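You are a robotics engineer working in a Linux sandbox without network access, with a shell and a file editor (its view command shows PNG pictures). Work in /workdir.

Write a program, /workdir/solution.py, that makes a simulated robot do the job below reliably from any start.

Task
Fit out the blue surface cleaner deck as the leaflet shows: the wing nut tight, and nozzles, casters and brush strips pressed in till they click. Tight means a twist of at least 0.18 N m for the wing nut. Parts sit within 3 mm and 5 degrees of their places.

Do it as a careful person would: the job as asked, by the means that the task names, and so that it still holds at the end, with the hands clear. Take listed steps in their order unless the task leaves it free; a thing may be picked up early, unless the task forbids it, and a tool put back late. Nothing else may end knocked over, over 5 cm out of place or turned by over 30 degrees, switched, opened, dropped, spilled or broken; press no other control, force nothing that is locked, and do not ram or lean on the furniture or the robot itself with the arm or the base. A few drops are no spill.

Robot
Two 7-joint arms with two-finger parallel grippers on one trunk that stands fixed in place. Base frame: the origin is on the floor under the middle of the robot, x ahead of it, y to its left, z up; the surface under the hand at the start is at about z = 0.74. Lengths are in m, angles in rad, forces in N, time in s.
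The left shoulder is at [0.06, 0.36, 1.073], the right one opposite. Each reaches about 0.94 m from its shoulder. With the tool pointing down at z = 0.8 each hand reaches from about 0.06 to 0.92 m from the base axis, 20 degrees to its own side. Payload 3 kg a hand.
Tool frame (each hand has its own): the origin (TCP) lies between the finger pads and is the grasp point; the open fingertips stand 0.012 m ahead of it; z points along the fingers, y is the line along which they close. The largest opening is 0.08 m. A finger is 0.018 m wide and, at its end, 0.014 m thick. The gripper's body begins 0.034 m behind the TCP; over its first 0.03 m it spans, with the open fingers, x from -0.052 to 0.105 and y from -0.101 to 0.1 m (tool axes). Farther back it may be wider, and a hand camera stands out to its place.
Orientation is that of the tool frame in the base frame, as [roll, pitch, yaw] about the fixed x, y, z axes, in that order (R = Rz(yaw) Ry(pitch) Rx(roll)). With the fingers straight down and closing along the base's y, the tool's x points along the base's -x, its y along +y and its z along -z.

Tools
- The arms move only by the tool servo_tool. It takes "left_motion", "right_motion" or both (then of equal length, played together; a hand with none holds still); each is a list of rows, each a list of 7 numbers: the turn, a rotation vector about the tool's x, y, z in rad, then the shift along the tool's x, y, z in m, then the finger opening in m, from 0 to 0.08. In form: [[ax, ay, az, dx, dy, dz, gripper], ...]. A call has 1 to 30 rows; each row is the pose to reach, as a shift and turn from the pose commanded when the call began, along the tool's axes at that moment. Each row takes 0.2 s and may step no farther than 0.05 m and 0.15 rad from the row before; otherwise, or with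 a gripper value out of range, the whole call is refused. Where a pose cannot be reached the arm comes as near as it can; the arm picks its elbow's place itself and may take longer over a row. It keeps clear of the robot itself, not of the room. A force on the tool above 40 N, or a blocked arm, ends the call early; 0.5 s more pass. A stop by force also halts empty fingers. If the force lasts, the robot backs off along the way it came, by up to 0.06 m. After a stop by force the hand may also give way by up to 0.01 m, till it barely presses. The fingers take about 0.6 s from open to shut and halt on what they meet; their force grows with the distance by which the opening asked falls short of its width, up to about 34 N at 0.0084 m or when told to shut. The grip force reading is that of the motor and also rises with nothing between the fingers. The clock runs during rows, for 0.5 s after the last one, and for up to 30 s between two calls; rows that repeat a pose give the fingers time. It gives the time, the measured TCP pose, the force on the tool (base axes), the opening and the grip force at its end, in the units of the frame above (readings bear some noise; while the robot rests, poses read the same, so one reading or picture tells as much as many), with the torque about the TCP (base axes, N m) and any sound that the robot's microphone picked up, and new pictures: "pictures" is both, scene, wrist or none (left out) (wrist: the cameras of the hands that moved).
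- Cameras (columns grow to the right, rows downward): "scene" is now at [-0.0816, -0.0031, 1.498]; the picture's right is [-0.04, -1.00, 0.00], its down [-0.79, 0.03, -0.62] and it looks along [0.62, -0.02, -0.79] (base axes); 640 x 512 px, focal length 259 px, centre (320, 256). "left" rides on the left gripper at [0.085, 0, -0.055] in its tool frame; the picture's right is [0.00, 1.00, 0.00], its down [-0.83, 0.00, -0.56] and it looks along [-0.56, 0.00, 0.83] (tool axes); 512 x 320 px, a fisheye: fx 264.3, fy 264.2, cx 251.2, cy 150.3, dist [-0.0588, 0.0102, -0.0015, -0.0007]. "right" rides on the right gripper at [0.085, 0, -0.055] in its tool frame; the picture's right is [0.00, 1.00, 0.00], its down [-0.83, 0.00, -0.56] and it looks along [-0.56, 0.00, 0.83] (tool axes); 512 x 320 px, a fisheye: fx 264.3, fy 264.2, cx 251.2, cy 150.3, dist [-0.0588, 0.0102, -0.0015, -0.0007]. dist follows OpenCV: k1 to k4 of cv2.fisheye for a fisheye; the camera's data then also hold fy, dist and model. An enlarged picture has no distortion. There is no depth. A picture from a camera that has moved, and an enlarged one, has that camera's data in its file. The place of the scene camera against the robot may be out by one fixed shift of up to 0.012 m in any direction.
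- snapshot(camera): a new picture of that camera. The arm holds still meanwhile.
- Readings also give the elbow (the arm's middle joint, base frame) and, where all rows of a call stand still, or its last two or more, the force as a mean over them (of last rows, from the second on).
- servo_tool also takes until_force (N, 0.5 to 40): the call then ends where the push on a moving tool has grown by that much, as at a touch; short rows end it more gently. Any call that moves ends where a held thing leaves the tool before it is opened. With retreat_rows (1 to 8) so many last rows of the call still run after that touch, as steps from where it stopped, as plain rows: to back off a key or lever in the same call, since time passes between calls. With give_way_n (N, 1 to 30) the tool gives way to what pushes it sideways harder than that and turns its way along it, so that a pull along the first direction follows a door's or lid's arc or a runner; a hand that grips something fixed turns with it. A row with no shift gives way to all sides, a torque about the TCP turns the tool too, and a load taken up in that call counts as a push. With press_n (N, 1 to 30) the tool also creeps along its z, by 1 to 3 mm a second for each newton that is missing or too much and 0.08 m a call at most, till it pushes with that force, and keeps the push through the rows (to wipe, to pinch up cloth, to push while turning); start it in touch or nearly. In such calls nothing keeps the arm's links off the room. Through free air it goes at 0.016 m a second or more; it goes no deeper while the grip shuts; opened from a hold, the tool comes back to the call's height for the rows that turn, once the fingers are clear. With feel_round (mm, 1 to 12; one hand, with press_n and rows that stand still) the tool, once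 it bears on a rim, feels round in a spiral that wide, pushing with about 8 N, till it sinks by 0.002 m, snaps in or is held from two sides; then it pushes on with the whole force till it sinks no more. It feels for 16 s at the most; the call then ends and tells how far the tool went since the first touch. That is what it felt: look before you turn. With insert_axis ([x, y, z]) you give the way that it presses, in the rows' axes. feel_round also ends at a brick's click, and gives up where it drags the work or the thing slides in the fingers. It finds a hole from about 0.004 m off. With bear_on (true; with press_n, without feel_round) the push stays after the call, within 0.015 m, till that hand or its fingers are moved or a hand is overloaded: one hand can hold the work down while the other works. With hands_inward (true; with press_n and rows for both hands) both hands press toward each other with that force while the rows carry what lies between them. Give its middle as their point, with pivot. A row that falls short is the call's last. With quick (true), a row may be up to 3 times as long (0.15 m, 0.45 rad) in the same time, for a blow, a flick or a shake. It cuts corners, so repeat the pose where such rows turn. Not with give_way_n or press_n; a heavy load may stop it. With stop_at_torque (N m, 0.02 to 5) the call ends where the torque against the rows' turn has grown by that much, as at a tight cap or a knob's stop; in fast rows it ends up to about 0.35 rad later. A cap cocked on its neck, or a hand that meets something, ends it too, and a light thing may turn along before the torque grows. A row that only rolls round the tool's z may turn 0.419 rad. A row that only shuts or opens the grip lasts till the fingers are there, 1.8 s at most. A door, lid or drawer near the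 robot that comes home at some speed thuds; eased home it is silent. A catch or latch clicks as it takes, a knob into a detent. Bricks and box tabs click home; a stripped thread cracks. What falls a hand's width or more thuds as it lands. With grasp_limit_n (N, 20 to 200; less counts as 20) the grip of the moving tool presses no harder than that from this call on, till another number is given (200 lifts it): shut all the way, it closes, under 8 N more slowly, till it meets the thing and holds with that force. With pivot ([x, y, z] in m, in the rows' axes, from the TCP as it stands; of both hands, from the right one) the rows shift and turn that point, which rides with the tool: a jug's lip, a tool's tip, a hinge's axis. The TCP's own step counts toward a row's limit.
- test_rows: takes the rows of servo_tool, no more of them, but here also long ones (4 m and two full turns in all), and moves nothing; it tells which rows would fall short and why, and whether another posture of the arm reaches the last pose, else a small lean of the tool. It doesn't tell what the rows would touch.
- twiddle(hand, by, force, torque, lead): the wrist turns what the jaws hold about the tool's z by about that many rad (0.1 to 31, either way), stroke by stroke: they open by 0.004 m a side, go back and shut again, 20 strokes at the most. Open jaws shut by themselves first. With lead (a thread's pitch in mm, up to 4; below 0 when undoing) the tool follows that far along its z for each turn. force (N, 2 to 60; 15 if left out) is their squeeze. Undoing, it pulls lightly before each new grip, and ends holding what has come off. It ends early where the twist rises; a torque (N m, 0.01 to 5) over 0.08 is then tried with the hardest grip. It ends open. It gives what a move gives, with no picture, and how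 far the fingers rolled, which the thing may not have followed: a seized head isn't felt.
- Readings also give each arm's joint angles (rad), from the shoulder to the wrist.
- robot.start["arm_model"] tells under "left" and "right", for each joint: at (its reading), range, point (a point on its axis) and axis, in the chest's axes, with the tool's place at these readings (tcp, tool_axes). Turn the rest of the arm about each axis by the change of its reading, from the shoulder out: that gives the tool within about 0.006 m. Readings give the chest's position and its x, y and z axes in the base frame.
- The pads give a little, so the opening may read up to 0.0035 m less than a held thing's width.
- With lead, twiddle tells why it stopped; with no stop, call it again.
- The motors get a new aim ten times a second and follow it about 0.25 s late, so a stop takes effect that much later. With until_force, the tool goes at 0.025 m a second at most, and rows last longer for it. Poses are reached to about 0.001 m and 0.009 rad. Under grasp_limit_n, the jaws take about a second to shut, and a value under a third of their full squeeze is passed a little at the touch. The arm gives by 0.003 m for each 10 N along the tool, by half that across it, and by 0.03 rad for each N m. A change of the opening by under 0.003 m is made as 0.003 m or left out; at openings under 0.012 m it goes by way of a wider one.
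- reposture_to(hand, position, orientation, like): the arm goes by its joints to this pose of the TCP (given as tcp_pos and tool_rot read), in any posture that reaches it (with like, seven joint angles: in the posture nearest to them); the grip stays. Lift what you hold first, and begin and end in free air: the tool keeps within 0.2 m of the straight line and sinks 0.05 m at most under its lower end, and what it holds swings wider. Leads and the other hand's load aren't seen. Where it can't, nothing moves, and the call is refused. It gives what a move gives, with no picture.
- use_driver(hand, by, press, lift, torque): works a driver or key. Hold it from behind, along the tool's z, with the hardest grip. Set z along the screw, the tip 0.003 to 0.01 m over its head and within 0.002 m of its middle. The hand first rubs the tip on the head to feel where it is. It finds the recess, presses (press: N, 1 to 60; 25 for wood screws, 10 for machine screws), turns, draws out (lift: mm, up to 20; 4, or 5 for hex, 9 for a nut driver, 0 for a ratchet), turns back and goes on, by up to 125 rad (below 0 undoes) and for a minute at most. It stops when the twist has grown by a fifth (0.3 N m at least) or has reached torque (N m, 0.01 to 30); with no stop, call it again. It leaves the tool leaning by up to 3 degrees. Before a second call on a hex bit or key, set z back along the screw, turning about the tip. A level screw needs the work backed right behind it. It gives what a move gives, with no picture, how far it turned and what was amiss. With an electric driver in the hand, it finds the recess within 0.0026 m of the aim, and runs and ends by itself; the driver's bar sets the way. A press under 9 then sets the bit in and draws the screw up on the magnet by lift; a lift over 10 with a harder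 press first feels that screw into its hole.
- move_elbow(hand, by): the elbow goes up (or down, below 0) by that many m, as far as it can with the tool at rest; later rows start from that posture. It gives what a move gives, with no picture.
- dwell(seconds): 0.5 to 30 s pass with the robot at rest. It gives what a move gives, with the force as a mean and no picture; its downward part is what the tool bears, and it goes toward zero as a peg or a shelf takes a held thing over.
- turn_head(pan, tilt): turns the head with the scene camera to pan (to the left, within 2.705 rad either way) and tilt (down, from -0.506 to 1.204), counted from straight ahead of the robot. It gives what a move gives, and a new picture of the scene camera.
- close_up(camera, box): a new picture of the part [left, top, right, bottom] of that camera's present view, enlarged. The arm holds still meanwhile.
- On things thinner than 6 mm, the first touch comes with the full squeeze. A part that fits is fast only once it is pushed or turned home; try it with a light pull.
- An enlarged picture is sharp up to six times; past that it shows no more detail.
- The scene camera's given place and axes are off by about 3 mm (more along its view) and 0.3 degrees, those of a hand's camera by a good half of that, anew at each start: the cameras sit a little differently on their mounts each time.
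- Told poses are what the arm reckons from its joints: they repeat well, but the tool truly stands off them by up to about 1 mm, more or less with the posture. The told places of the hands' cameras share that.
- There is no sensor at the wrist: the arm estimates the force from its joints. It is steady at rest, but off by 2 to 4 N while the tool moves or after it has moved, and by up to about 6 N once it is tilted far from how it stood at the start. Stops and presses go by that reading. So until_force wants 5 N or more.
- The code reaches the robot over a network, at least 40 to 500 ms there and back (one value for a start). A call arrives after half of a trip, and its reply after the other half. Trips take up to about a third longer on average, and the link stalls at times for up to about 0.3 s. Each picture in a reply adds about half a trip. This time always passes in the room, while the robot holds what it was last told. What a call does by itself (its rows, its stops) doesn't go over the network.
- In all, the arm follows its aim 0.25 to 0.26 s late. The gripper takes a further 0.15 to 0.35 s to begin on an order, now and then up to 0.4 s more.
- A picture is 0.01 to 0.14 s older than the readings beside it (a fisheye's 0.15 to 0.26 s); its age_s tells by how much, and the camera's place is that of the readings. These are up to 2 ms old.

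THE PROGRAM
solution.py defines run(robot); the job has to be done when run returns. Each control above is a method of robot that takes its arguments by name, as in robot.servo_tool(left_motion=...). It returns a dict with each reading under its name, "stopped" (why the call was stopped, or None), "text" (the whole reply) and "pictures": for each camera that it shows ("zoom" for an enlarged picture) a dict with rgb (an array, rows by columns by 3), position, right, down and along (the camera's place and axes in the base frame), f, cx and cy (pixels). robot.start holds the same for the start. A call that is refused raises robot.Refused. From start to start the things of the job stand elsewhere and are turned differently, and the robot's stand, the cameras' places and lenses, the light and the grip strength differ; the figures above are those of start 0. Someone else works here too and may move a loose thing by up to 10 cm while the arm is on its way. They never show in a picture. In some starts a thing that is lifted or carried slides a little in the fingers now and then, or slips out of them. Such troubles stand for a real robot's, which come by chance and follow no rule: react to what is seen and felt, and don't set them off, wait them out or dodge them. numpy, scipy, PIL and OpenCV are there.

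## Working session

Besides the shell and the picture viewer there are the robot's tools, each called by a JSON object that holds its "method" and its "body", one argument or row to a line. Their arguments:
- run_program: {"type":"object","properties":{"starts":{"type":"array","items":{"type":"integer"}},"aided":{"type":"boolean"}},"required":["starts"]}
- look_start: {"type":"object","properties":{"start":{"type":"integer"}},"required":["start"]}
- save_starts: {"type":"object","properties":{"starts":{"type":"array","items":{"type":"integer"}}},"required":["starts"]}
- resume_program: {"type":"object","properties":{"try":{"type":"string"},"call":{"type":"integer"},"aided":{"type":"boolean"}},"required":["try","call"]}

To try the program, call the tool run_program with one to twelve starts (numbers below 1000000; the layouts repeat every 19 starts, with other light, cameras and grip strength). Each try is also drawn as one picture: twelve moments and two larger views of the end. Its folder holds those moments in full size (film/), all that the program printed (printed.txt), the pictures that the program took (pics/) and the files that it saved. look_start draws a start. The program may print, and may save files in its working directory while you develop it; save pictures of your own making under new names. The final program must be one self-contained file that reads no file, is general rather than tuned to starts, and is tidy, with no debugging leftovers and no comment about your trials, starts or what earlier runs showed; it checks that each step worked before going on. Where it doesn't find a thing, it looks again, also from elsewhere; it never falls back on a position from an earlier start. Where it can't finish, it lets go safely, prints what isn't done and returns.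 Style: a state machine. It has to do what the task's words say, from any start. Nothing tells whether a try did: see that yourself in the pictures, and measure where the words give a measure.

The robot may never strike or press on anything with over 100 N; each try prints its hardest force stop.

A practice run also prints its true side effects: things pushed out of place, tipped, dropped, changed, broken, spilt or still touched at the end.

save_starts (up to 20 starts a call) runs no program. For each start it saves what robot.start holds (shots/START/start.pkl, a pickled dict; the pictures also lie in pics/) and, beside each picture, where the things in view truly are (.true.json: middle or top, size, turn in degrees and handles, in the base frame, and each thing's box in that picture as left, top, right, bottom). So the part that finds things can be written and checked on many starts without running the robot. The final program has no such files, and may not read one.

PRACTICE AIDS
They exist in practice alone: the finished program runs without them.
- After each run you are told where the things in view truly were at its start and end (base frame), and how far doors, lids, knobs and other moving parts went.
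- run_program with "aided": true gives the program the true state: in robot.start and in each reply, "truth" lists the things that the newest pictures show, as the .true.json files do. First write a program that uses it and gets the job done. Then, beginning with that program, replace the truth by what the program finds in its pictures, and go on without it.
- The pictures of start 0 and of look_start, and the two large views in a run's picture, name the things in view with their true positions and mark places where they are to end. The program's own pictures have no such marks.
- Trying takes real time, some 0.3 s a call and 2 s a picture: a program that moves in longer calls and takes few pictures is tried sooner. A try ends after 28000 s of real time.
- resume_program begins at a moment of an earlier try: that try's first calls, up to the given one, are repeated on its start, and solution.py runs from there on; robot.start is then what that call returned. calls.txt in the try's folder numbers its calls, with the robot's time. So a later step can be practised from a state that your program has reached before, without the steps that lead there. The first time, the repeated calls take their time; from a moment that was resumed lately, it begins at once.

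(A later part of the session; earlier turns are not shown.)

```bash
cd /workdir/dev; cat p7_plan.py p6_room.py
```

```text
# ---------------------------------------------------------------- planning

HOVER = 0.06


def tilt_of(tool):
    return np.arccos(np.clip(-tool[2, 2], -1, 1))


def backed(tool, distance):
    return tool @ shift(z=-distance)


def raised(pose, height):
    return shift(z=height) @ pose


class Visit:
    """A hand at a part: its grip, its pose there, and the pose and posture from which it comes."""

    def __init__(self, hand, grip, tool, opening, hover, joints, cost):
        self.hand, self.grip, self.tool, self.opening = hand, grip, tool, opening
        self.hover, self.joints, self.cost = hover, joints, cost

    @property
    def part(self):
        return self.tool @ inverse(self.grip.pose)


class Handover:
    def __init__(self, giver, taker, cost):
        self.giver, self.taker, self.cost = giver, taker, cost


class Planner:
    """Finds how one part gets to its seat.  The seats are the poses that count as its place.

    Plans keep some room in reserve, which may be used up once the part is held.
    """

    def __init__(self, pilot, room, kind, seats, rise, held):
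        self.arms, self.failed, self.middle = pilot.rig.arms, pilot.failed, pilot.meeting_point()
        self.room, self.kind, self.seats, self.rise = room, kind, seats, rise
        self.shape, self.postures, self.settings = SHAPES[kind], {}, {}
        self.slack, self.margin = (2 * MM, 0.04) if held else (0, 0.14)
        fitting = [grip for grip in GRIPS[kind] if grip.fitting and self.straddles(grip, grip.width + 10 * MM)]
        self.fitting = sorted(fitting, key=lambda grip: grip.awkwardness)

    def easiest(self, hand, pose):
        """A few of the least strained postures at the pose, and their strains."""
        key = (hand, *np.round(pose[:3].ravel(), 4) + 0.0)
        if key not in self.postures:
            joints = self.arms[hand].postures(pose, self.margin)
            strain = self.arms[hand].strain(joints)
            best = np.argsort(strain)[:12:2]
            self.postures[key] = joints[best], strain[best]
        return self.postures[key]

    def least_strain(self, hand, pose):
        return self.easiest(hand, pose)[1].min(initial=np.inf)

    def posture(self, hand, poses):
        """Strain and posture at the first pose, from which the arm can follow on through the others."""
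        arm = self.arms[hand]
        joints, strain = self.easiest(hand, poses[-1])
        if not len(joints) or any(who == hand and alike(poses[0], pose) for who, pose in self.failed):
            return None
        good = self.room.arm_clear(arm, joints)
        for pose in poses[-2::-1]:
            joints, reached = arm.track(joints, pose, self.margin)
            good &= reached
        if not good.any():
            return None
        strain = np.where(good, np.maximum(strain, arm.strain(joints)), np.inf)
        return strain.min(), joints[strain.argmin()]

    def straddles(self, grip, opening):
        """Whether the pads, and nothing else of the hand, meet the part."""
        local = carry(inverse(grip.pose), self.shape.cloud)
        spot = carry(inverse(grip.pose), grip.spot)
        gaps = hand_gaps(local, opening, grip.width + 1.5 * MM)
        return abs(spot[0]) < 8 * MM and -6 * MM < spot[2] < 10 * MM and gaps[:3].min() > 0 and gaps[3:].min() > 3 * MM

    def picks(self, part, hands=HANDS):
        """The ways to take the part from where it lies, best first."""
        visits, support = [], carry(part, self.shape.corners)[:, 2].min()
        for grip in GRIPS[self.kind]:
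            tool = part @ grip.pose
            if tilt_of(tool) > 53 * DEG or abs(tool[2, 1]) > 0.15:
                continue
            spot = carry(part, grip.spot)
            tool = turn_about(spot, rotvec_of(swing(tool[:3, 1], tool[:3, 1] * [1, 1, 0]))) @ tool
            tool = raised(tool, max(support + 1.2 * MM - carry(tool, PAD)[:, 2].min(), 0))
            grip = grip.moved_to(inverse(part) @ tool)
            for play, cost in ((16 * MM, 0), (10 * MM, 0.3), (6 * MM, 1)):
                opening = grip.width + play
                room = self.room.hand_room(tool, opening, grip.width)
                if room > 0 and self.straddles(grip, opening):
                    break
            else:
                continue
            if not all(self.room.hand_room(backed(tool, back), opening) > 0 for back in (0.015, 0.035, HOVER)):
                continue
            cost += grip.cost + (tilt_of(tool) / (45 * DEG)) ** 2
            for hand in hands:
                found = self.posture(hand, [backed(tool, HOVER), tool])
                if found:
                    visits.append(Visit(hand, grip, tool, opening, backed(tool, HOVER), found[1], cost + found[0]))
        return sorted(visits, key=lambda visit: visit.cost)

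    def setting(self, hand, grip, part, rise):
        """The visit that sets the part down from above at that pose, if there is room and reach."""
        tool, opening = part @ grip.pose, min(grip.width + 10 * MM, OPEN)
        key = (hand, grip.width, *np.round(tool[:3].ravel(), 4) + 0.0)
        if key not in self.settings:
            poses = [tool, raised(tool, rise / 2), raised(tool, rise), backed(tool, 0.02), backed(tool, 0.045)]
            clear = all(self.room.hand_room(pose, opening, grip.width) > -self.slack for pose in poses)
            self.settings[key] = clear and self.posture(hand, [raised(tool, rise), backed(tool, 0.045), tool])
        found = self.settings[key]
        return found and Visit(hand, grip, tool, opening, raised(tool, rise), found[1], found[0] + grip.awkwardness)

    def seating(self, hand, grip):
        """The best way to put the part in its place with this grip."""
        if not grip.fitting:
            return None
        strains = [self.least_strain(hand, seat @ grip.pose) for seat in self.seats]
        visits = (self.setting(hand, grip, self.seats[k], self.rise) for k in np.argsort(strains) if strains[k] < np.inf)
        return next(filter(None, visits), None)

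    @staticmethod
    def between_hands(giving, taking):
        """The room that two hands on one part leave each other, as one comes and the other goes."""
        room = np.inf
        for moving, still in ((taking, giving), (giving, taking)):
            cloud = carry(inverse(moving.pose) @ still.pose, hand_cloud(round(still.width / MM)))
            for back in (0, 0.012, 0.03):
                gaps = hand_gaps(cloud + back * Z, moving.width + 9 * MM, moving.width)
                room = min(room, (gaps - MARGINS).min())
                if room <= 0:
                    return room
        return room

    def meeting(self, giver, giving, taking):
        """Where in free air both arms hold the part at ease."""
        taker = OTHER[giver]
        across = unit((backed(taking.pose, 0.2) - backed(giving.pose, 0.2))[:3, 3])
        down = giving.pose[:3, 2] + taking.pose[:3, 2] + 0.01 * giving.pose[:3, 0]
        down = unit(down - across * (down @ across))
        side = self.arms[taker].side * Y
        level = frame(np.column_stack([side, -Z, np.cross(side, -Z)]) @ np.array([across, down, np.cross(across, down)]))
        level = level @ shift(*-(giving.spot + taking.spot) / 2)
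        best = None
        for roll, pitch, yaw in itertools.product((0, -25, 25), (0, -25, -50), (0, -35, 35)):
            part = shift(*self.middle) @ turn(Z, yaw * DEG) @ turn(X, roll * DEG) @ turn(Y, pitch * DEG) @ level
            give, take = part @ giving.pose, part @ taking.pose
            gives = self.posture(giver, [give, backed(give, HOVER), give])
            if not gives or (best and gives[0] >= best.cost):
                continue
            takes = self.posture(taker, [backed(take, HOVER), take])
            if not takes or (best and gives[0] + takes[0] >= best.cost):
                continue
            apart = cKDTree(link_points(self.arms[giver], gives[1])).query(link_points(self.arms[taker], takes[1]))[0]
            if apart.min() > 2.4 * LINK_RADIUS and min(self.room.hand_room(tool, OPEN) for tool in (give, take)) > 0.015:
                best = Handover(Visit(giver, giving, give, giving.width + 9 * MM, give, gives[1], 0),
                                Visit(taker, taking, take, taking.width + 12 * MM, backed(take, HOVER), takes[1], 0),
                                gives[0] + takes[0])
                if best.cost < 0.6:
                    break
        return best

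    def handover(self, hand, grip, limit=np.inf):
        """The best way to pass the part to the other hand, in a grip with which that can seat it.

        A strip that is held from its top is not passed: it is taken anew from the bench more surely.
        """
        options = []
        for taking in self.fitting if self.kind != "strip" or tilt_of(grip.pose) > 62 * DEG else ():
            if taking.awkwardness + 1.5 >= limit or (options and taking.awkwardness + 1.5 > min(options)[0]):
                break
            seating = self.seating(OTHER[hand], taking)
            room = self.between_hands(grip, taking) if seating and seating.cost + 1.5 < limit else -1
            if room > -self.slack:
                options.append((seating.cost + 1.5 + max(1 - room / (2 * MM), 0), len(options), taking))
        best = None
        for cost, _, taking in sorted(options)[:4]:
            if cost >= limit:
                break
            meeting = self.meeting(hand, grip, taking)
            if meeting and cost + meeting.cost / 2 < limit:
                best, limit = meeting, cost + meeting.cost / 2
                best.cost = limit
        return best

    def onward(self, hand, grip, limit=np.inf):
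        """What a hand that holds the part should do with it: seat it or hand it over."""
        seating = self.seating(hand, grip)
        if seating and seating.cost < limit:
            return self.handover(hand, grip, seating.cost - 1) or seating
        return self.handover(hand, grip, limit)

    def best_pick(self, picks, limit=12):
        """The pick that leads to the seat in the easiest way, with the cost of all that."""
        best = None
        for pick in picks:
            onward = pick.cost < limit and self.onward(pick.hand, pick.grip, limit - pick.cost)
            if onward:
                best, limit = pick, pick.cost + onward.cost
        return best, limit

    def tight_grip(self, part, grip, knobs):
        """The grip turned and slid by five knobs from -1 to 1 and centred on the part: its room, pose and opening."""
        cloud, spot = carry(part, self.shape.cloud), carry(part, grip.spot)
        yaw, pitch, roll = knobs[:3] * [12, 10, 8] * DEG
        rot = (turn(Z, yaw) @ part @ grip.pose @ turn(Y, pitch) @ turn(X, roll))[:3, :3]
        tool = frame(rot, spot - rot @ [7.5 * knobs[3], 0, 2.5 + 7.5 * knobs[4]] * MM)
        tips = carry(tool, hand_corners(grip.width + 8 * MM)[0])[:, 2].min()
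        tool = raised(tool, max(cloud[:, 2].min() + 1.2 * MM - tips, 0))
        local = carry(inverse(tool), cloud)
        between = local[(np.abs(local[:, 0]) < 10 * MM) & (np.abs(local[:, 2] + 11 * MM) < 24 * MM), 1]
        spot = carry(inverse(tool), spot)
        if not len(between) or np.ptp(between) > grip.width + 8 * MM or abs(spot[0]) > 8 * MM or spot[2] > 10.5 * MM:
            return -1, tool, OPEN
        tool, opening = tool @ shift(y=(between.max() + between.min()) / 2), np.ptp(between) + 5 * MM
        own = hand_gaps(carry(inverse(tool), cloud), opening)[3:].min() - 2 * MM
        return min(own, *(self.room.hand_room(backed(tool, back), opening, grip.width) for back in (0, 0.02))), tool, opening

    def tight_picks(self, part):
        """Less sure ways to take a part from a tight place, those with the most room first."""
        starts, visits, chance = [], [], np.random.default_rng(0)
        for grip in GRIPS[self.kind]:
            tool = part @ grip.pose
            if tilt_of(tool) < 55 * DEG and abs(tool[2, 1]) < 0.15 and min(self.least_strain(hand, tool) for hand in HANDS) < 9:
                for knobs in cuboid((0,), (-0.9, 0, 0.9), (0.7,)):
                    knobs = np.append([0, 0], knobs)
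                    starts.append((self.tight_grip(part, grip, knobs)[0], grip, knobs))
        for room, grip, knobs in sorted(starts, key=lambda start: -start[0])[:16]:
            for spread in np.linspace(0.8, 0.1, 60):
                trial = np.clip(knobs + spread * chance.standard_normal(5) * (chance.random(5) < 0.6), -1, 1)
                room, knobs = max((room, knobs), (self.tight_grip(part, grip, trial)[0], trial), key=lambda pair: pair[0])
            _, tool, opening = self.tight_grip(part, grip, knobs)
            if room > 0 and all(self.room.hand_room(backed(tool, back), opening) > 0 for back in (0.04, HOVER)):
                grip = Grip(inverse(part) @ tool, grip.spot, grip.width, grip.cost, False)
                for hand in HANDS:
                    found = self.posture(hand, [backed(tool, HOVER), tool])
                    if found:
                        cost = found[0] + grip.cost + max(8 - 2 * room / MM, 0)
                        visits.append(Visit(hand, grip, tool, opening, backed(tool, HOVER), found[1], cost))
        return sorted(visits, key=lambda visit: visit.cost)

    def layings(self, hand, grip, lay, spots):
        """The ways to put the part down with much room round it: as it lay before, or else with the hand upright."""
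        for rest, least, spot in itertools.product((lay, DOWN @ inverse(grip.pose)), (0.029, 0.012), spots):
            visits = []
            for yaw in np.arange(12) * 30 * DEG if tilt_of(rest @ grip.pose) < 66 * DEG else ():
                part = turn(Z, yaw) @ rest
                tips = carry(part @ grip.pose, hand_corners(grip.width + 10 * MM)[0])[:, 2].min()
                lowest = min(carry(part, self.shape.corners)[:, 2].min(), tips - MM)
                part = shift(*spot - [*carry(part, self.shape.centre)[:2], lowest]) @ part
                if self.room.gap(carry(part, self.shape.cloud[::5])) > least:
                    visits.append(self.setting(hand, grip, part, 0.05))
            yield from sorted(filter(None, visits), key=lambda visit: visit.cost)[:2]


# ---------------------------------------------------------------- keeping clear of things

# Boxes in the tool frame, in mm: x from, to; y from, to; z from, to; the margin to keep.  The hand is the
# same on both sides of y = 0.  The first three are a finger, whose y counts from the face of its pad.
HAND_BOXES = MM * np.array([(-9, 9, 0, 14.5, -6.2, 12.2, 0.9), (-10, 10, 0, 21, -15, -6, 1.5),
                            (-10.5, 10.5, 0, 26.5, -35, -15, 1.5), (-21, 21, 0, 101, -110, -34, 4),
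                            (-32, 32, 0, 101, -110, -70, 5), (-53, -20, 0, 17, -100, -44, 5),
                            (76, 99, 0, 13, -85, -50, 5), (95, 112, 0, 13, -85, -60, 5),
                            (20, 90, 0, 13, -100, -72, 5), (-62, 62, 0, 62, -155, -107, 8),
                            (-48, 48, 0, 48, -250, -107, 8)])
MARGINS = HAND_BOXES[:, 6]
LINK_RADIUS = 0.075


def hand_boxes(opening, shut=None):
    """Low and high corners of the hand's boxes; the fingers fill their way from opening to shut."""
    low, high = HAND_BOXES[:, 0:6:2].copy(), HAND_BOXES[:, 1:6:2].copy()
    low[:3, 1] += (opening if shut is None else shut) / 2
    high[:3, 1] += opening / 2
    return low, high


def hand_corners(opening):
    low, high = hand_boxes(opening)
    picks = cuboid((0, 1), (0, 1), (0, 1))
    corners = low[:, None] + picks * (high - low)[:, None]
    return np.concatenate([corners, corners * [1, -1, 1]], axis=1)


@functools.lru_cache(maxsize=64)
def hand_cloud(opening_mm):
    """Points on the hand's surface, in the tool frame."""
    clouds = []
    for k, (low, high) in enumerate(zip(*hand_boxes(opening_mm * MM))):
        counts = ((high - low) / (3 * MM if k < 3 else 9 * MM)).astype(int) + 2
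        grid = cuboid(*(np.linspace(a, b, n) for a, b, n in zip(low, high, counts)))
        clouds.append(grid[np.any((grid == low) | (grid == high), axis=1)])
    cloud = np.concatenate(clouds)
    return np.concatenate([cloud, cloud * [1, -1, 1]])


def hand_gaps(local, opening, shut=None):
    """For each of the hand's boxes, the distance of the nearest of these points of the tool frame; inside, below 0."""
    local = local[(np.abs(local[:, 0] - 0.025) < 0.11) & (np.abs(local[:, 1]) < 0.125) & (local[:, 2] < 0.035)]
    if not len(local):
        return np.full(len(HAND_BOXES), 0.03)
    local = np.column_stack([local[:, 0], np.abs(local[:, 1]), local[:, 2]]).T.astype(np.float32)
    low, high = (corner.astype(np.float32)[..., None] for corner in hand_boxes(opening, shut))
    low[3:, 1] = -1
    beyond = np.maximum(low - local, local - high)
    outside = np.maximum(beyond, 0)
    return (np.sqrt(np.sum(outside * outside, axis=1)) + np.minimum(beyond.max(axis=1), 0)).min(axis=1)


def hand_shape(opening):
    """The fingers as they hide things from a camera."""
    outline = [(0, 12.2), (13, 12.2), (15, -6), (26.5, -24), (26.5, -36), (0, -36)]
    fingers = [[(x, side * (y + opening / MM / 2), z) for x in (-9.6, 9.6) for y, z in outline] for side in (-1, 1)]
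    body = cuboid((-21, 21), (-101, 101), (-110, -35))
    return Screen([Solid(corners) for corners in fingers + [body]])


def link_points(arm, joints):
    """Middles of balls that cover an arm from its shoulder to its wrist."""
    points = arm.chain(joints)[0][..., [1, 2, 3, 5, 6], :]
    shares = np.array([0.25, 0.5, 0.75, 1.0])[:, None, None]
    between = points[..., None, :-1, :] * (1 - shares) + points[..., None, 1:, :] * shares
    return between.reshape(*points.shape[:-2], -1, 3)


class Thing:
    def __init__(self, kind, pose):
        self.kind, self.shape, self.pose, self.fitted = kind, SHAPES[kind], pose, False

    @property
    def centre(self):
        return carry(self.pose, self.shape.centre)

    def cloud(self):
        return carry(self.pose, self.shape.cloud)


class Room:
    """What a hand, its load and its arm have to keep clear of."""

    def __init__(self, table, clouds):
        self.table = table
        self.cloud = np.concatenate([np.empty((0, 3)), *clouds])
        self.tree, self.columns = cKDTree(self.cloud), self.cloud.T.astype(np.float32)

    def hand_room(self, tool, opening, shut=None):
        """The least distance between the hand and anything, less the margins."""
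        lowest = (hand_corners(opening) @ tool[2, :3]).min(axis=1) + tool[2, 3] - self.table
        back = inverse(tool).astype(np.float32)
        gaps = hand_gaps((back[:3, :3] @ self.columns + back[:3, 3:]).T, opening, shut)
        return (np.minimum(gaps, lowest + 2 * MM * (np.arange(len(gaps)) == 0)) - MARGINS).min()

    def gap(self, points, most=0.03):
        return min(self.tree.query(points, distance_upper_bound=most)[0].min(), most)

    def arm_clear(self, arm, joints):
        balls = link_points(arm, joints)
        near = self.tree.query(balls, distance_upper_bound=LINK_RADIUS)[0] < LINK_RADIUS
        return ~(near | (balls[..., 2] < self.table + LINK_RADIUS + 0.01)).any(axis=-1)


# ---------------------------------------------------------------- ways to hold the parts

PAD = cuboid((-8.9, 8.9), (0,), (-6.2, 12.2)) * MM


class Grip:
    """The tool's pose in a part's frame.  Only a fitting grip may put the part in its place."""

    def __init__(self, pose, spot, width, cost, fitting):
        self.pose, self.spot, self.width, self.cost, self.fitting = pose, spot, width, cost, fitting

    def moved_to(self, pose):
        return Grip(pose, self.spot, self.width, self.cost, self.fitting)

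    @property
    def awkwardness(self):
        """What speaks against fitting the part with this grip."""
        return self.cost + 2 * (tilt_of(self.pose) / (30 * DEG)) ** 2


def grips_at(spot, closings, width, cost, fitting=False, low=-99, high=99, step=15):
    """Grips that close on the spot along these lines, from all sides, with the pads between low and high in z."""
    grips = []
    for closing in closings:
        first = -Z if abs(closing[2]) < 0.9 else X
        first = unit(first - closing * (first @ closing))
        for pitch in np.arange(0, 360, step) * DEG:
            along = spins(closing, pitch) @ first
            for across in (closing, -closing):
                rot = np.column_stack([np.cross(across, along), across, along])
                heights = PAD @ rot[2] / MM
                tcp = np.array([*spot[:2], np.clip(spot[2], low - heights.min(), high - heights.max())])
                grips.append(Grip(frame(rot, tcp * MM), np.array(spot) * MM, width * MM, cost,
                                  fitting and along[2] < -0.65))
    return grips


def all_round(count):
    return [heading(k * np.pi / count) for k in range(count)]


def strip_end(grip):
    """The end of a strip that lies on the hand camera's side, in the strip's frame."""
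    return STRIP_RADIUS * MM * heading(np.sign(grip.pose[1, 0]) * STRIP_HALF) + 8 * MM * Z


def strip_grips(angle):
    """A strip is fitted from near its middle, with one of its ends in the hand camera's view."""
    way = heading(angle * DEG)
    grips = [grip for low, cost in ((16, 0), (25, 0.6))
             for grip in grips_at(way * STRIP_RADIUS + (low + 4) * Z, [way], 8, cost + abs(angle) / 22, abs(angle) == 11, low)]
    for grip in grips:
        x, _, z = carry(inverse(grip.pose), strip_end(grip)) / MM - [85, 0, -55]
        grip.fitting &= bool(x < -0.15 * z)
    return grips + grips_at(way * STRIP_RADIUS + 18 * Z, [Z], 37, 2 + abs(angle) / 20)


GRIPS = {
    "bearing": grips_at((0, 0, 5), all_round(12), 32, 0, True, low=1.2),
    "bar": (grips_at((0, 0, 8), [Y], 26, 0, True, low=1.5)
            + [grip for x in (-50, 50) for grip in grips_at((x, 0, 8), [Y, Z], 12, 2)]),
    "nut": (grips_at((0, 0, 8), [Y], 15, 0, True, low=4) + grips_at((0, 0, 16), [X], 40, 0.3, True, step=7.5)
            + grips_at((0, 0, 7), [Z], 15, 1.5)),
    "nozzle": (grips_at((0, 0, 7), all_round(6), 21.2, 0, True, low=2)
               + grips_at((0, 0, -7), all_round(6), 9, 0, high=-1.5) + grips_at((0, 0, 0.7), [Z], 27.5, 1.5)),
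    "caster": (grips_at((0, 0, 27), [Y], 23.4, 0, True) + grips_at((5, 0, 29), [X], 36, 0.7, True)
               + grips_at((0, 0, -10), all_round(6), 10, 0, high=-1.5) + grips_at((2, 0, 14.5), [Z], 65, 2)
               + [grip for angle in (-45, -22, 22) for grip in grips_at((5, 0, 29), [spins(Y, angle * DEG) @ X], 36, 1.5)]),
    "strip": [grip for angle in (0, -11, 11, -22, 22, -33, 33) for grip in strip_grips(angle)],
}
```

```bash
cd /workdir/dev; cat p3_fit.py p3_more.py
```

```text
# ---------------------------------------------------------------- pictures

# Ranges of hue, saturation and lightness; the bench has lightness 1.
COLOURS = {"red": ((-20, 10), (0.33, 1), (0.3, 9)), "green": ((100, 160), (0.47, 1), (0.25, 9)),
           "brass": ((35, 64), (0.56, 1), (0.4, 9)), "wood": ((12, 44), (0.16, 0.68), (0.5, 9)),
           "blue": ((205, 240), (0.4, 1), (0.3, 9)), "black": ((0, 360), (0, 0.45), (0, 0.6)),
           "white": ((0, 360), (0, 0.3), (1.25, 9))}


def camera_pose(picture):
    axes = np.array([picture["right"], picture["down"], picture["along"]], float).T
    return frame(Rotation.from_matrix(axes).as_matrix(), picture["position"])


class View:
    """A picture without distortion, with its camera's pose and the things that hide parts of it."""

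    def __init__(self, picture, pose, screens=()):
        self.rgb = np.asarray(picture["rgb"])
        self.f = picture["f"]
        self.middle = np.array([picture["cx"], picture["cy"]]) - 0.5
        self.size = np.array(self.rgb.shape[1::-1])
        self.pose, self.eye = pose, pose[:3, 3]
        self.screens, self.known = list(screens), []
        self.slopes = {}

    def project(self, points):
        local = (np.asarray(points) - self.eye) @ self.pose[:3, :3]
        return self.middle + self.f * local[..., :2] / np.maximum(local[..., 2:], 1e-3)

    def on_level(self, pixels, z):
        """Where the rays through these pixels meet a level plane."""
        flat = (np.asarray(pixels, float) - self.middle) / self.f
        rays = np.concatenate([flat, np.ones_like(flat[..., :1])], axis=-1) @ self.pose[:3, :3].T
        return self.eye + rays * ((z - self.eye[2]) / np.minimum(rays[..., 2:], -1e-3))

    def shows(self, points, owner=None):
        """Which points are in the picture and hidden by nothing, leaving aside the shape that they belong to."""
        pixels = self.project(points)
        shown = np.all((pixels >= 2) & (pixels <= self.size - 3), axis=-1)
        for shape, pose in self.screens:
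            if shape is not owner:
                back = inverse(pose)
                shown[shown] = ~shape.hidden(carry(back, points[shown]), carry(back, self.eye))
        return shown

    def scale(self, point):
        """Pixels to the metre at that point."""
        return self.f / max(norm(point - self.eye), 0.02)

    def masks(self):
        """For each colour, where the picture has it.  Colours are judged against the grey of the bench."""
        soft = cv2.GaussianBlur(self.rgb.astype(np.float32), (0, 0), 0.7) + 1
        width, height = self.size // 5
        inner = soft[height:-height, width:-width]
        plain = inner[(np.ptp(inner, axis=2) < 0.2 * inner.max(axis=2)) & (inner.max(axis=2) > 50)]
        grey = np.median(plain, axis=0) if len(plain) > 2000 else np.float32(110)
        hue, depth, light = cv2.split(cv2.cvtColor(soft / grey, cv2.COLOR_RGB2HSV))
        masks = {colour: ((hue - hues[0]) % 360 <= hues[1] - hues[0]) & (depth >= depths[0]) & (depth <= depths[1])
                 & (light >= lights[0]) & (light <= lights[1]) for colour, (hues, depths, lights) in COLOURS.items()}
        widest = int(min(0.055 * self.scale(self.on_level(self.size / 2, TABLE)), 250))
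        masks["black"] &= light < 0.58 * cv2.morphologyEx(light, cv2.MORPH_CLOSE, np.ones((widest, widest)))
        return masks

    def outline(self, shape, pose, grow=0.0):
        """The pixels that a thing covers."""
        mask = np.zeros(self.size[::-1], np.uint8)
        for solid in shape.solids:
            corners = carry(pose, solid.corners)
            if ((corners - self.eye) @ self.pose[:3, 2]).min() > 0.01:
                cv2.fillConvexPoly(mask, cv2.convexHull(np.round(self.project(corners)).astype(np.int32)), 1)
        return cv2.distanceTransform(1 - mask, cv2.DIST_L2, 3) <= grow * self.scale(self.on_level(self.size / 2, TABLE))

    def covered(self, shape):
        """The pixels of the things of that shape which are known already."""
        return np.any([self.outline(shape, pose, 3 * MM) for other, pose in self.known if other is shape], axis=0)

    def blobs(self, colour, z, skip=False):
        """The patches of a colour, large ones first: the middle pixel of each, and its area at about that height."""
        mask = (self.masks[colour] & ~np.asarray(skip)).astype(np.uint8)
        _, _, stats, middles = cv2.connectedComponentsWithStats(cv2.morphologyEx(mask, cv2.MORPH_CLOSE, np.ones((3, 3))))
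        return [(middle, count / self.scale(self.on_level(middle, z)) ** 2)
                for middle, count in sorted(zip(middles[1:], stats[1:, 4]), key=lambda blob: -blob[1]) if count > 5]

    def slope(self, blur):
        """The picture's slopes along its columns and rows, at about that blur."""
        level = int(np.clip(round(2 * np.log2(max(blur, 0.7))), -1, 7))
        if level not in self.slopes:
            sigma = 2 ** (level / 2)
            soft = cv2.GaussianBlur(self.rgb.astype(np.float32), (0, 0), sigma)
            gain = np.hypot(sigma, 1.0) * 2.5 / 8
            self.slopes[level] = [cv2.Sobel(soft, cv2.CV_32F, *d) * gain for d in ((1, 0), (0, 1))]
        return self.slopes[level]


def sample(image, pixels):
    pixels = pixels.astype(np.float32)
    return cv2.remap(image, pixels[..., 0], pixels[..., 1], cv2.INTER_LINEAR, borderMode=cv2.BORDER_REPLICATE)


class Match:
    """The picture's edges next to the edges of a shape at a pose."""

    def __init__(self, shape, pose, view, reach):
        shown = shape.visible(carry(inverse(pose), view.eye))
        self.whole = shape.weight[shown].sum()
        shown = shown[view.shows(carry(pose, shape.points[shown]), shape)]
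        self.view, self.local, self.shown = view, shape.points[shown], shape.weight[shown].sum()
        scale = view.scale(carry(pose, shape.centre))
        points = carry(pose, self.local)
        pixels = view.project(points)
        along, dark = (view.project(points + way[shown] @ pose[:3, :3].T * 1e-4) - pixels
                       for way in (shape.along, shape.dark))
        self.share = shape.weight[shown] * np.minimum(norm(along) / 1e-4 / scale, 1)
        along = unit(along)
        self.across = along[:, ::-1] * [1, -1]
        self.span = max(reach * scale, 2.0)
        self.edge, self.clear = pixels, np.zeros(len(pixels))
        if len(pixels):
            self.search(pixels, along, np.sign(np.sum(dark * self.across, axis=1)))

    def search(self, pixels, along, dark_side):
        steps = np.linspace(-1, 1, 21) * self.span
        probes = pixels[:, None] + steps[None, :, None] * self.across[:, None]
        dx, dy = (sample(s, probes) for s in self.view.slope(self.span / 7))
        square, aslant = (dx * d[:, 0, None, None] + dy * d[:, 1, None, None] for d in (self.across, along))
        square, aslant = norm(square) * (square.sum(axis=2) * dark_side[:, None] <= 0), norm(aslant)
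        rise = square[:, 1:-1]
        peak = (rise >= square[:, :-2]) & (rise > square[:, 2:]) & (rise > 9) & (rise > 1.6 * aslant[:, 1:-1])
        merit = peak * rise / (rise + 40) * np.exp(-0.5 * (steps[1:-1] / (0.6 * self.span)) ** 2)
        rows, best = np.arange(len(pixels)), merit.argmax(axis=1) + 1
        before, at, after = (square[rows, best + k] for k in (-1, 0, 1))
        between = np.clip(0.5 * (before - after) / np.minimum(before - 2 * at + after, -1e-6), -0.5, 0.5)
        self.edge = pixels + (steps[best] + between * (steps[1] - steps[0]))[:, None] * self.across
        self.clear = (merit.max(axis=1) > 0) * at / (at + 20)

    def misses(self, pose):
        return np.sum((self.edge - self.view.project(carry(pose, self.local))) * self.across, axis=1)

    def equations(self, pose, centre):
        """Normal equations for a small turn about the centre and a shift."""
        points, rot = carry(pose, self.local), self.view.pose[:3, :3]
        local = (points - self.view.eye) @ rot
        depth = local[:, 2:]
        pull = np.hstack([self.across, -np.sum(self.across * local[:, :2], axis=1, keepdims=True) / depth])
        pull = pull * self.view.f / depth @ rot.T
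        rows, miss = np.hstack([np.cross(points - centre, pull), pull]), self.misses(pose)
        weight = self.share * self.clear / (1 + (miss / (0.3 * self.span)) ** 2) ** 2 / (0.5 * self.span) ** 2
        return rows.T @ (rows * weight[:, None]), rows.T @ (miss * weight)


class Fit:
    """A pose fitted to pictures: score is the share of the edges in view that were found, seen the share in view."""

    def __init__(self, shape, guess, views, leeway, reaches, axes=None):
        """leeway: how far the guess may be out, as three turns and three shifts along these axes."""
        basis = np.kron(np.eye(2), np.eye(3) if axes is None else axes[:3, :3])
        stiffness = basis @ np.diag(1 / np.square(leeway)) @ basis.T
        pose, home = guess, carry(guess, shape.centre)
        for reach in reaches:
            matches = [Match(shape, pose, view, reach * MM) for view in views]
            for _ in range(3):
                centre = carry(pose, shape.centre)
                lhs = stiffness.copy()
                rhs = -stiffness @ np.concatenate([rotvec_of(pose @ inverse(guess)), centre - home])
                for match in matches:
                    a, b = match.equations(pose, centre)
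                    lhs, rhs = lhs + a, rhs + b
                step = np.linalg.solve(lhs, rhs)
                pose = shift(*step[3:]) @ turn_about(centre, step[:3]) @ pose
        found = sum((m.share * (m.clear > 0) * (np.abs(m.misses(pose)) < 0.45 * m.span)).sum() for m in matches)
        self.pose, self.matches = pose, matches
        self.score = found / max(sum(m.share.sum() for m in matches), 1e-6)
        self.seen = sum(m.shown for m in matches) / max(sum(m.whole for m in matches), 1e-6)


# ---------------------------------------------------------------- telling things by colour and outline

def resting(shape, down):
    """The shape as it rests on the side that faces about that way, with its lowest point at z = 0."""
    planes = ConvexHull(shape.corners).equations
    climb = planes[:, :3] @ unit(down)
    depth = -(planes[:, :3] @ shape.cloud.mean(axis=0) + planes[:, 3])
    pose = swing(planes[(climb / depth).argmax(), :3], -Z)
    return shift(z=-carry(pose, shape.corners)[:, 2].min()) @ pose


def look_up(maps, layers, pixels):
    """Values from maps that have an empty border of one pixel."""
    at = np.clip(np.round(pixels).astype(int) + 1, 0, np.array(maps.shape[:0:-1]) - 1)
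    return maps[layers, at[..., 1], at[..., 0]]


class Looks:
    """How a kind of thing shows: a patch of colour with an area in a range (mm2) round a mark.

    It rests on one of the sides that are listed, the likely ones first; None stands for its stem in a hole.
    It looks the same again after a turn by period.  Grain is the size of the finest detail that tells,
    and least is the merit from which on a fit counts.
    """

    def __init__(self, kind, colour, mark, areas, sides, grain, least, period=360):
        self.shape, self.colour, self.mark, self.least = SHAPES[kind], colour, np.array(mark) * MM, least
        self.areas, self.grain, self.period = np.array(areas) * MM ** 2, grain * MM, period * DEG
        self.rests = [[np.eye(4) if down is None else resting(self.shape, down) for down in group] for group in sides]

    def paint_share(self, pose, view):
        """How much of the thing's paint shows where it should, and how many spots of it should show."""
        spots = carry(pose, self.shape.paint[~self.shape.hidden(self.shape.paint, carry(inverse(pose), view.eye))])
        pixels = np.round(view.project(spots[view.shows(spots, self.shape)])).astype(int)
        near = cv2.dilate(view.masks[self.colour].astype(np.uint8), np.ones((3, 3)))
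        return near[pixels[:, 1], pixels[:, 0]].sum() / max(len(pixels), 1), len(pixels)

    def evidence(self, view, grain):
        """Maps of where an edge of each of eight directions, or else the paint, lies within grain pixels."""
        dx, dy = view.slope(grain / 3)
        most = (dx * dx + dy * dy).argmax(axis=2)[..., None]
        dx, dy = (np.take_along_axis(d, most, axis=2)[..., 0] for d in (dx, dy))
        steep, way = np.hypot(dx, dy), np.arctan2(dy, dx)
        maps = [np.minimum(steep / 22, 1) * (steep > 8) * (np.abs(np.cos(way - k * np.pi / 8)) > 0.93) for k in range(8)]
        reach = cv2.getStructuringElement(cv2.MORPH_ELLIPSE, (2 * int(grain / 2) + 1,) * 2)
        maps = [cv2.dilate(m.astype(np.float32), reach) for m in maps] + [view.masks[self.colour]]
        return np.pad(np.array(maps, np.float32) * ~view.covered(self.shape), ((0, 0), (1, 1), (1, 1)))

    def witnesses(self, view, pose):
        """Points on the thing's edges and paint that face the view, the map of evidence for each, and its weight."""
        shape, eye = self.shape, carry(inverse(pose), view.eye)
        shown, paint = shape.visible(eye), shape.paint[~shape.hidden(shape.paint, eye)]
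        shown = shown[::len(shown) // 150 + 1]
        points = carry(pose, shape.points[shown])
        along = view.project(points + shape.along[shown] @ pose[:3, :3].T * 1e-4) - view.project(points)
        ways = np.round(np.arctan2(along[:, 1], along[:, 0]) * 8 / np.pi + 4).astype(int) % 8
        counts = [len(shown), len(paint)]
        return (np.vstack([points, carry(pose, paint)]), np.append(ways, np.full(len(paint), 8)),
                np.repeat([2, 1] / np.maximum(counts, 1), counts))

    def guesses(self, view, pixel, floor, rests, slack):
        """Poses on that floor with the mark within slack of the pixel, the most promising first."""
        shape, found = self.shape, []
        scale = view.scale(view.on_level(pixel, floor))
        grain = max(self.grain * scale, 2)
        maps = self.evidence(view, grain)
        steps = np.arange(-np.ceil(slack * scale / grain), np.ceil(slack * scale / grain) + 1) * grain
        shifts = cuboid(steps, steps, (0,))[:, :2]
        turns = int(self.period * norm(shape.corners - self.mark).max() * scale / grain / 1.5) + 1
        for rest, yaw in itertools.product(rests, np.arange(turns) * self.period / turns):
            pose = shift(z=floor) @ turn(Z, yaw) @ rest
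            mark = carry(pose, self.mark)
            pose = shift(*view.on_level(pixel, mark[2]) - mark) @ pose
            points, layers, weights = self.witnesses(view, pose)
            merit = look_up(maps, layers, view.project(points) + shifts[:, None]) @ weights
            pose = shift(*view.on_level(pixel + shifts[merit.argmax()], mark[2]) - carry(pose, self.mark)) @ pose
            found.append((merit.max(), pose))
        return [pose for _, pose in sorted(found, key=lambda guess: -guess[0])]

    def settle(self, guess, views, slack):
        """The fit of a thing that rests on something level, and its merit."""
        reaches = [reach for reach in (24, 12, 6, 3, 1.5, 0.8) if 0.3 * self.grain <= reach * MM <= 1.5 * slack]
        tilt = 0.3 * MM / self.shape.radius
        fit = Fit(self.shape, guess, views, [tilt, tilt, slack / self.shape.radius, slack, slack, 0.2 * MM], reaches)
        paint = max(self.paint_share(fit.pose, view)[0] for view in views)
        fit.merit = fit.score * min(0.6 + 0.6 * paint, 1) * min(fit.seen / 0.5, 1)
        return fit

    def polish(self, fit, views):
        """Tries for a better fit from the pose found, and from slightly turned ones."""
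        centre = carry(fit.pose, self.shape.centre)
        for way in (0, 1, -1):
            guess = turn_about(centre, Z * way * self.grain / self.shape.radius) @ fit.pose
            fit = max(fit, self.settle(guess, views, self.grain), key=lambda fit: fit.merit)
        return fit

    def search(self, view, pixel, floors, slack):
        """The best fit of the thing with its mark within slack of the pixel."""
        best = None
        for rests in self.rests:
            for floor in floors:
                tried = []
                for guess in self.guesses(view, pixel, floor, rests, slack):
                    if len(tried) < 3 or len(tried) < 6 and all(gap_between(guess, other)[1] > 0.3 for other in tried):
                        tried.append(guess)
                fit = max((self.settle(guess, [view], 2 * self.grain) for guess in tried), key=lambda fit: fit.merit)
                fit = self.polish(fit, [view])
                best = fit if best is None or fit.merit > best.merit else best
            if best.merit > 0.55:
                break
        return best

    def in_grip(self, views, tool, held):
        """The fit of a thing that was last known at held in the tool's frame, and may have slid between the pads."""
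        shape, leeway, grain = self.shape, [0.03, 0.1, 0.05, 3 * MM, 0.5 * MM, 3 * MM], 0.6 * self.grain
        first = best = Fit(shape, tool @ held, views, leeway, (3, 1.5, 0.8, 0.6), tool)
        steps = np.arange(-7, 8) * grain
        shifts = cuboid(steps, (0,), steps) @ tool[:3, :3].T
        for spins_tried in ((0,), (-15, 15, -30, 30))[:1 + (shape.radius < 0.06)]:
            if best.score > 0.62:
                break
            maps, found = [self.evidence(view, grain * view.scale(tool[:3, 3])) for view in views], []
            for pitch, spin in itertools.product(np.arange(-16, 17) * grain / shape.radius, spins_tried):
                pose, votes = tool @ turn(Y, pitch) @ held @ turn(Z, spin * DEG), 0
                for view, evidence in zip(views, maps):
                    points, layers, weights = self.witnesses(view, pose)
                    pixels = view.project(points + shifts[:, None])
                    votes = votes + look_up(evidence, layers, pixels) @ (weights * view.shows(points, shape))
                found.append((votes.max(), shift(*shifts[votes.argmax()]) @ pose))
            guesses = [pose for _, pose in sorted(found, key=lambda guess: -guess[0])[:20]]
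            guesses += [tool @ shift(*slid) @ held for slid in cuboid(steps[1::2], (0,), steps[1::2]) if 0 in spins_tried]
            for guess in guesses:
                fit = Fit(shape, guess, views, leeway, (2, 1.5, 0.8, 0.6), tool)
                if fit.score * min(fit.seen / max(first.seen, 0.01), 1) > best.score + (0.1 if best is first else 0):
                    best = fit
        return best

    def tumble(self, views, strange):
        """Poses of any tilt that put the paint on its colour in the views, and best on the strange pixels of it."""
        chance, middle, maps, seeds = np.random.default_rng(0), self.shape.paint.mean(axis=0), [], []
        paint = chance.permutation(self.shape.paint)[:40] - middle
        for view, mask in zip(views, strange):
            own, other = (cv2.distanceTransform(np.uint8(~m), cv2.DIST_L2, 3) / view.scale(view.on_level(view.size / 2, TABLE))
                          for m in (mask, view.masks[self.colour]))
            maps.append(np.pad(np.sqrt(np.minimum(np.minimum(own, other + 2 * MM), 0.03)) - np.sqrt(0.03), 1)[None])
            for pixels in [np.argwhere(mask)[:, ::-1]] * int(mask.any()):
                seeds.append(view.on_level(chance.choice(pixels, 5000), TABLE + chance.uniform(0, 0.13, (5000, 1))))
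        if len(seeds) < 2:
            return []

        def misfit(rots, middles):
            points = paint @ np.swapaxes(rots, 1, 2) + middles[:, None]
            each = np.sort([look_up(far, 0, view.project(points)).mean(axis=1) for far, view in zip(maps, views)], axis=0)
            return each[:2].sum(axis=0) + 0.3 * each[2:].sum(axis=0) + 20 * np.maximum(TABLE - points[..., 2].min(axis=1), 0)

        rots = Rotation.random(5000 * len(seeds), chance).as_matrix()
        middles = np.concatenate(seeds) - spun(rots, chance.choice(paint, len(rots)))
        misfits = misfit(rots, middles)
        for spread in np.geomspace(0.012, 0.0006, 90):
            best = np.argsort(misfits)[:max(int(0.85 * len(rots)), 100)]
            rots, middles, misfits = rots[best], middles[best], misfits[best]
            turns, shifts = spread * chance.standard_normal((2, len(rots), 3)) * chance.random((2, len(rots), 1))
            trial = Rotation.from_rotvec(1.5 * turns / norm(paint).max()).as_matrix() @ rots, middles + shifts
            better = misfit(*trial) < misfits
            rots[better], middles[better] = trial[0][better], trial[1][better]
            misfits = misfit(rots, middles)
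        return [frame(rots[k], middles[k] - rots[k] @ middle) for k in np.argsort(misfits)]

    def anyhow(self, views, strange):
        """Fits of the thing in any pose to views from several sides, the best first."""
        shape, fits = self.shape, []
        leeway = [0.3 if shape.radius < 0.06 else 0.05] * 3 + [4 * MM] * 3
        for guesses, reaches in ((self.tumble(views, strange), (4, 2.5, 1.5)), (None, (2.5, 1.5, 1))):
            fits = [Fit(shape, guess, views, leeway, reaches) for guess in guesses or [fit.pose for fit in fits[:12]]]
            for fit in fits:
                fit.merit = fit.score * min(0.3 + np.median([self.paint_share(fit.pose, view)[0] for view in views]), 1)
            fits.sort(key=lambda fit: -fit.merit)
        return fits

    def spill(self, pose, view):
        """How much of the thing's surroundings has its colour too."""
        around = view.outline(self.shape, pose, 3 * self.grain) & ~view.outline(self.shape, pose, self.grain)
        around &= ~view.covered(self.shape)
        return view.masks[self.colour][around].sum() / max(around.sum(), 1)


LOOKS = {kind: Looks(kind, *rest) for kind, *rest in (
    ("bearing", "red", (0, 0, 9), (25, 600), [[-Z]], 2, 0.38, 0),
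    ("caster", "red", (5, 0, 31), (150, 3000), [[Y, -Y], [None, X, -X]], 2.5, 0.39),
    ("nozzle", "green", (0, 0, 7), (50, 1000), [[X], [None, Z, X - Z / 2]], 2, 0.39),
    ("nut", "brass", (0, 0, 9), (25, 900), [[Y, Y + X / 3, Y - X / 3], [-Z, Z]], 2, 0.39),
    ("bar", "brass", (92, 0, 12), (25, 700), [[-Z], [Z, Y]], 3, 0.31),
    ("strip", "black", (115, 0, 16), (500, 16000), [[-Z], [Z, X, -X]], 4, 0.75),
    ("backing", "black", (115, 0, 16), (500, 16000), [], 2.5, 0.4),
    ("block", "wood", (0, 0, 22), (6000, 45000), [[-Z]], 5, 0.5, 180),
    ("deck", "blue", (0, 0, 55), (30000, 120000), [[-Z]], 4, 0.3, 90),
    ("leaflet", "white", (78, 0, 135), (40000, 300000), [[None]], 10, 0.5))}
```

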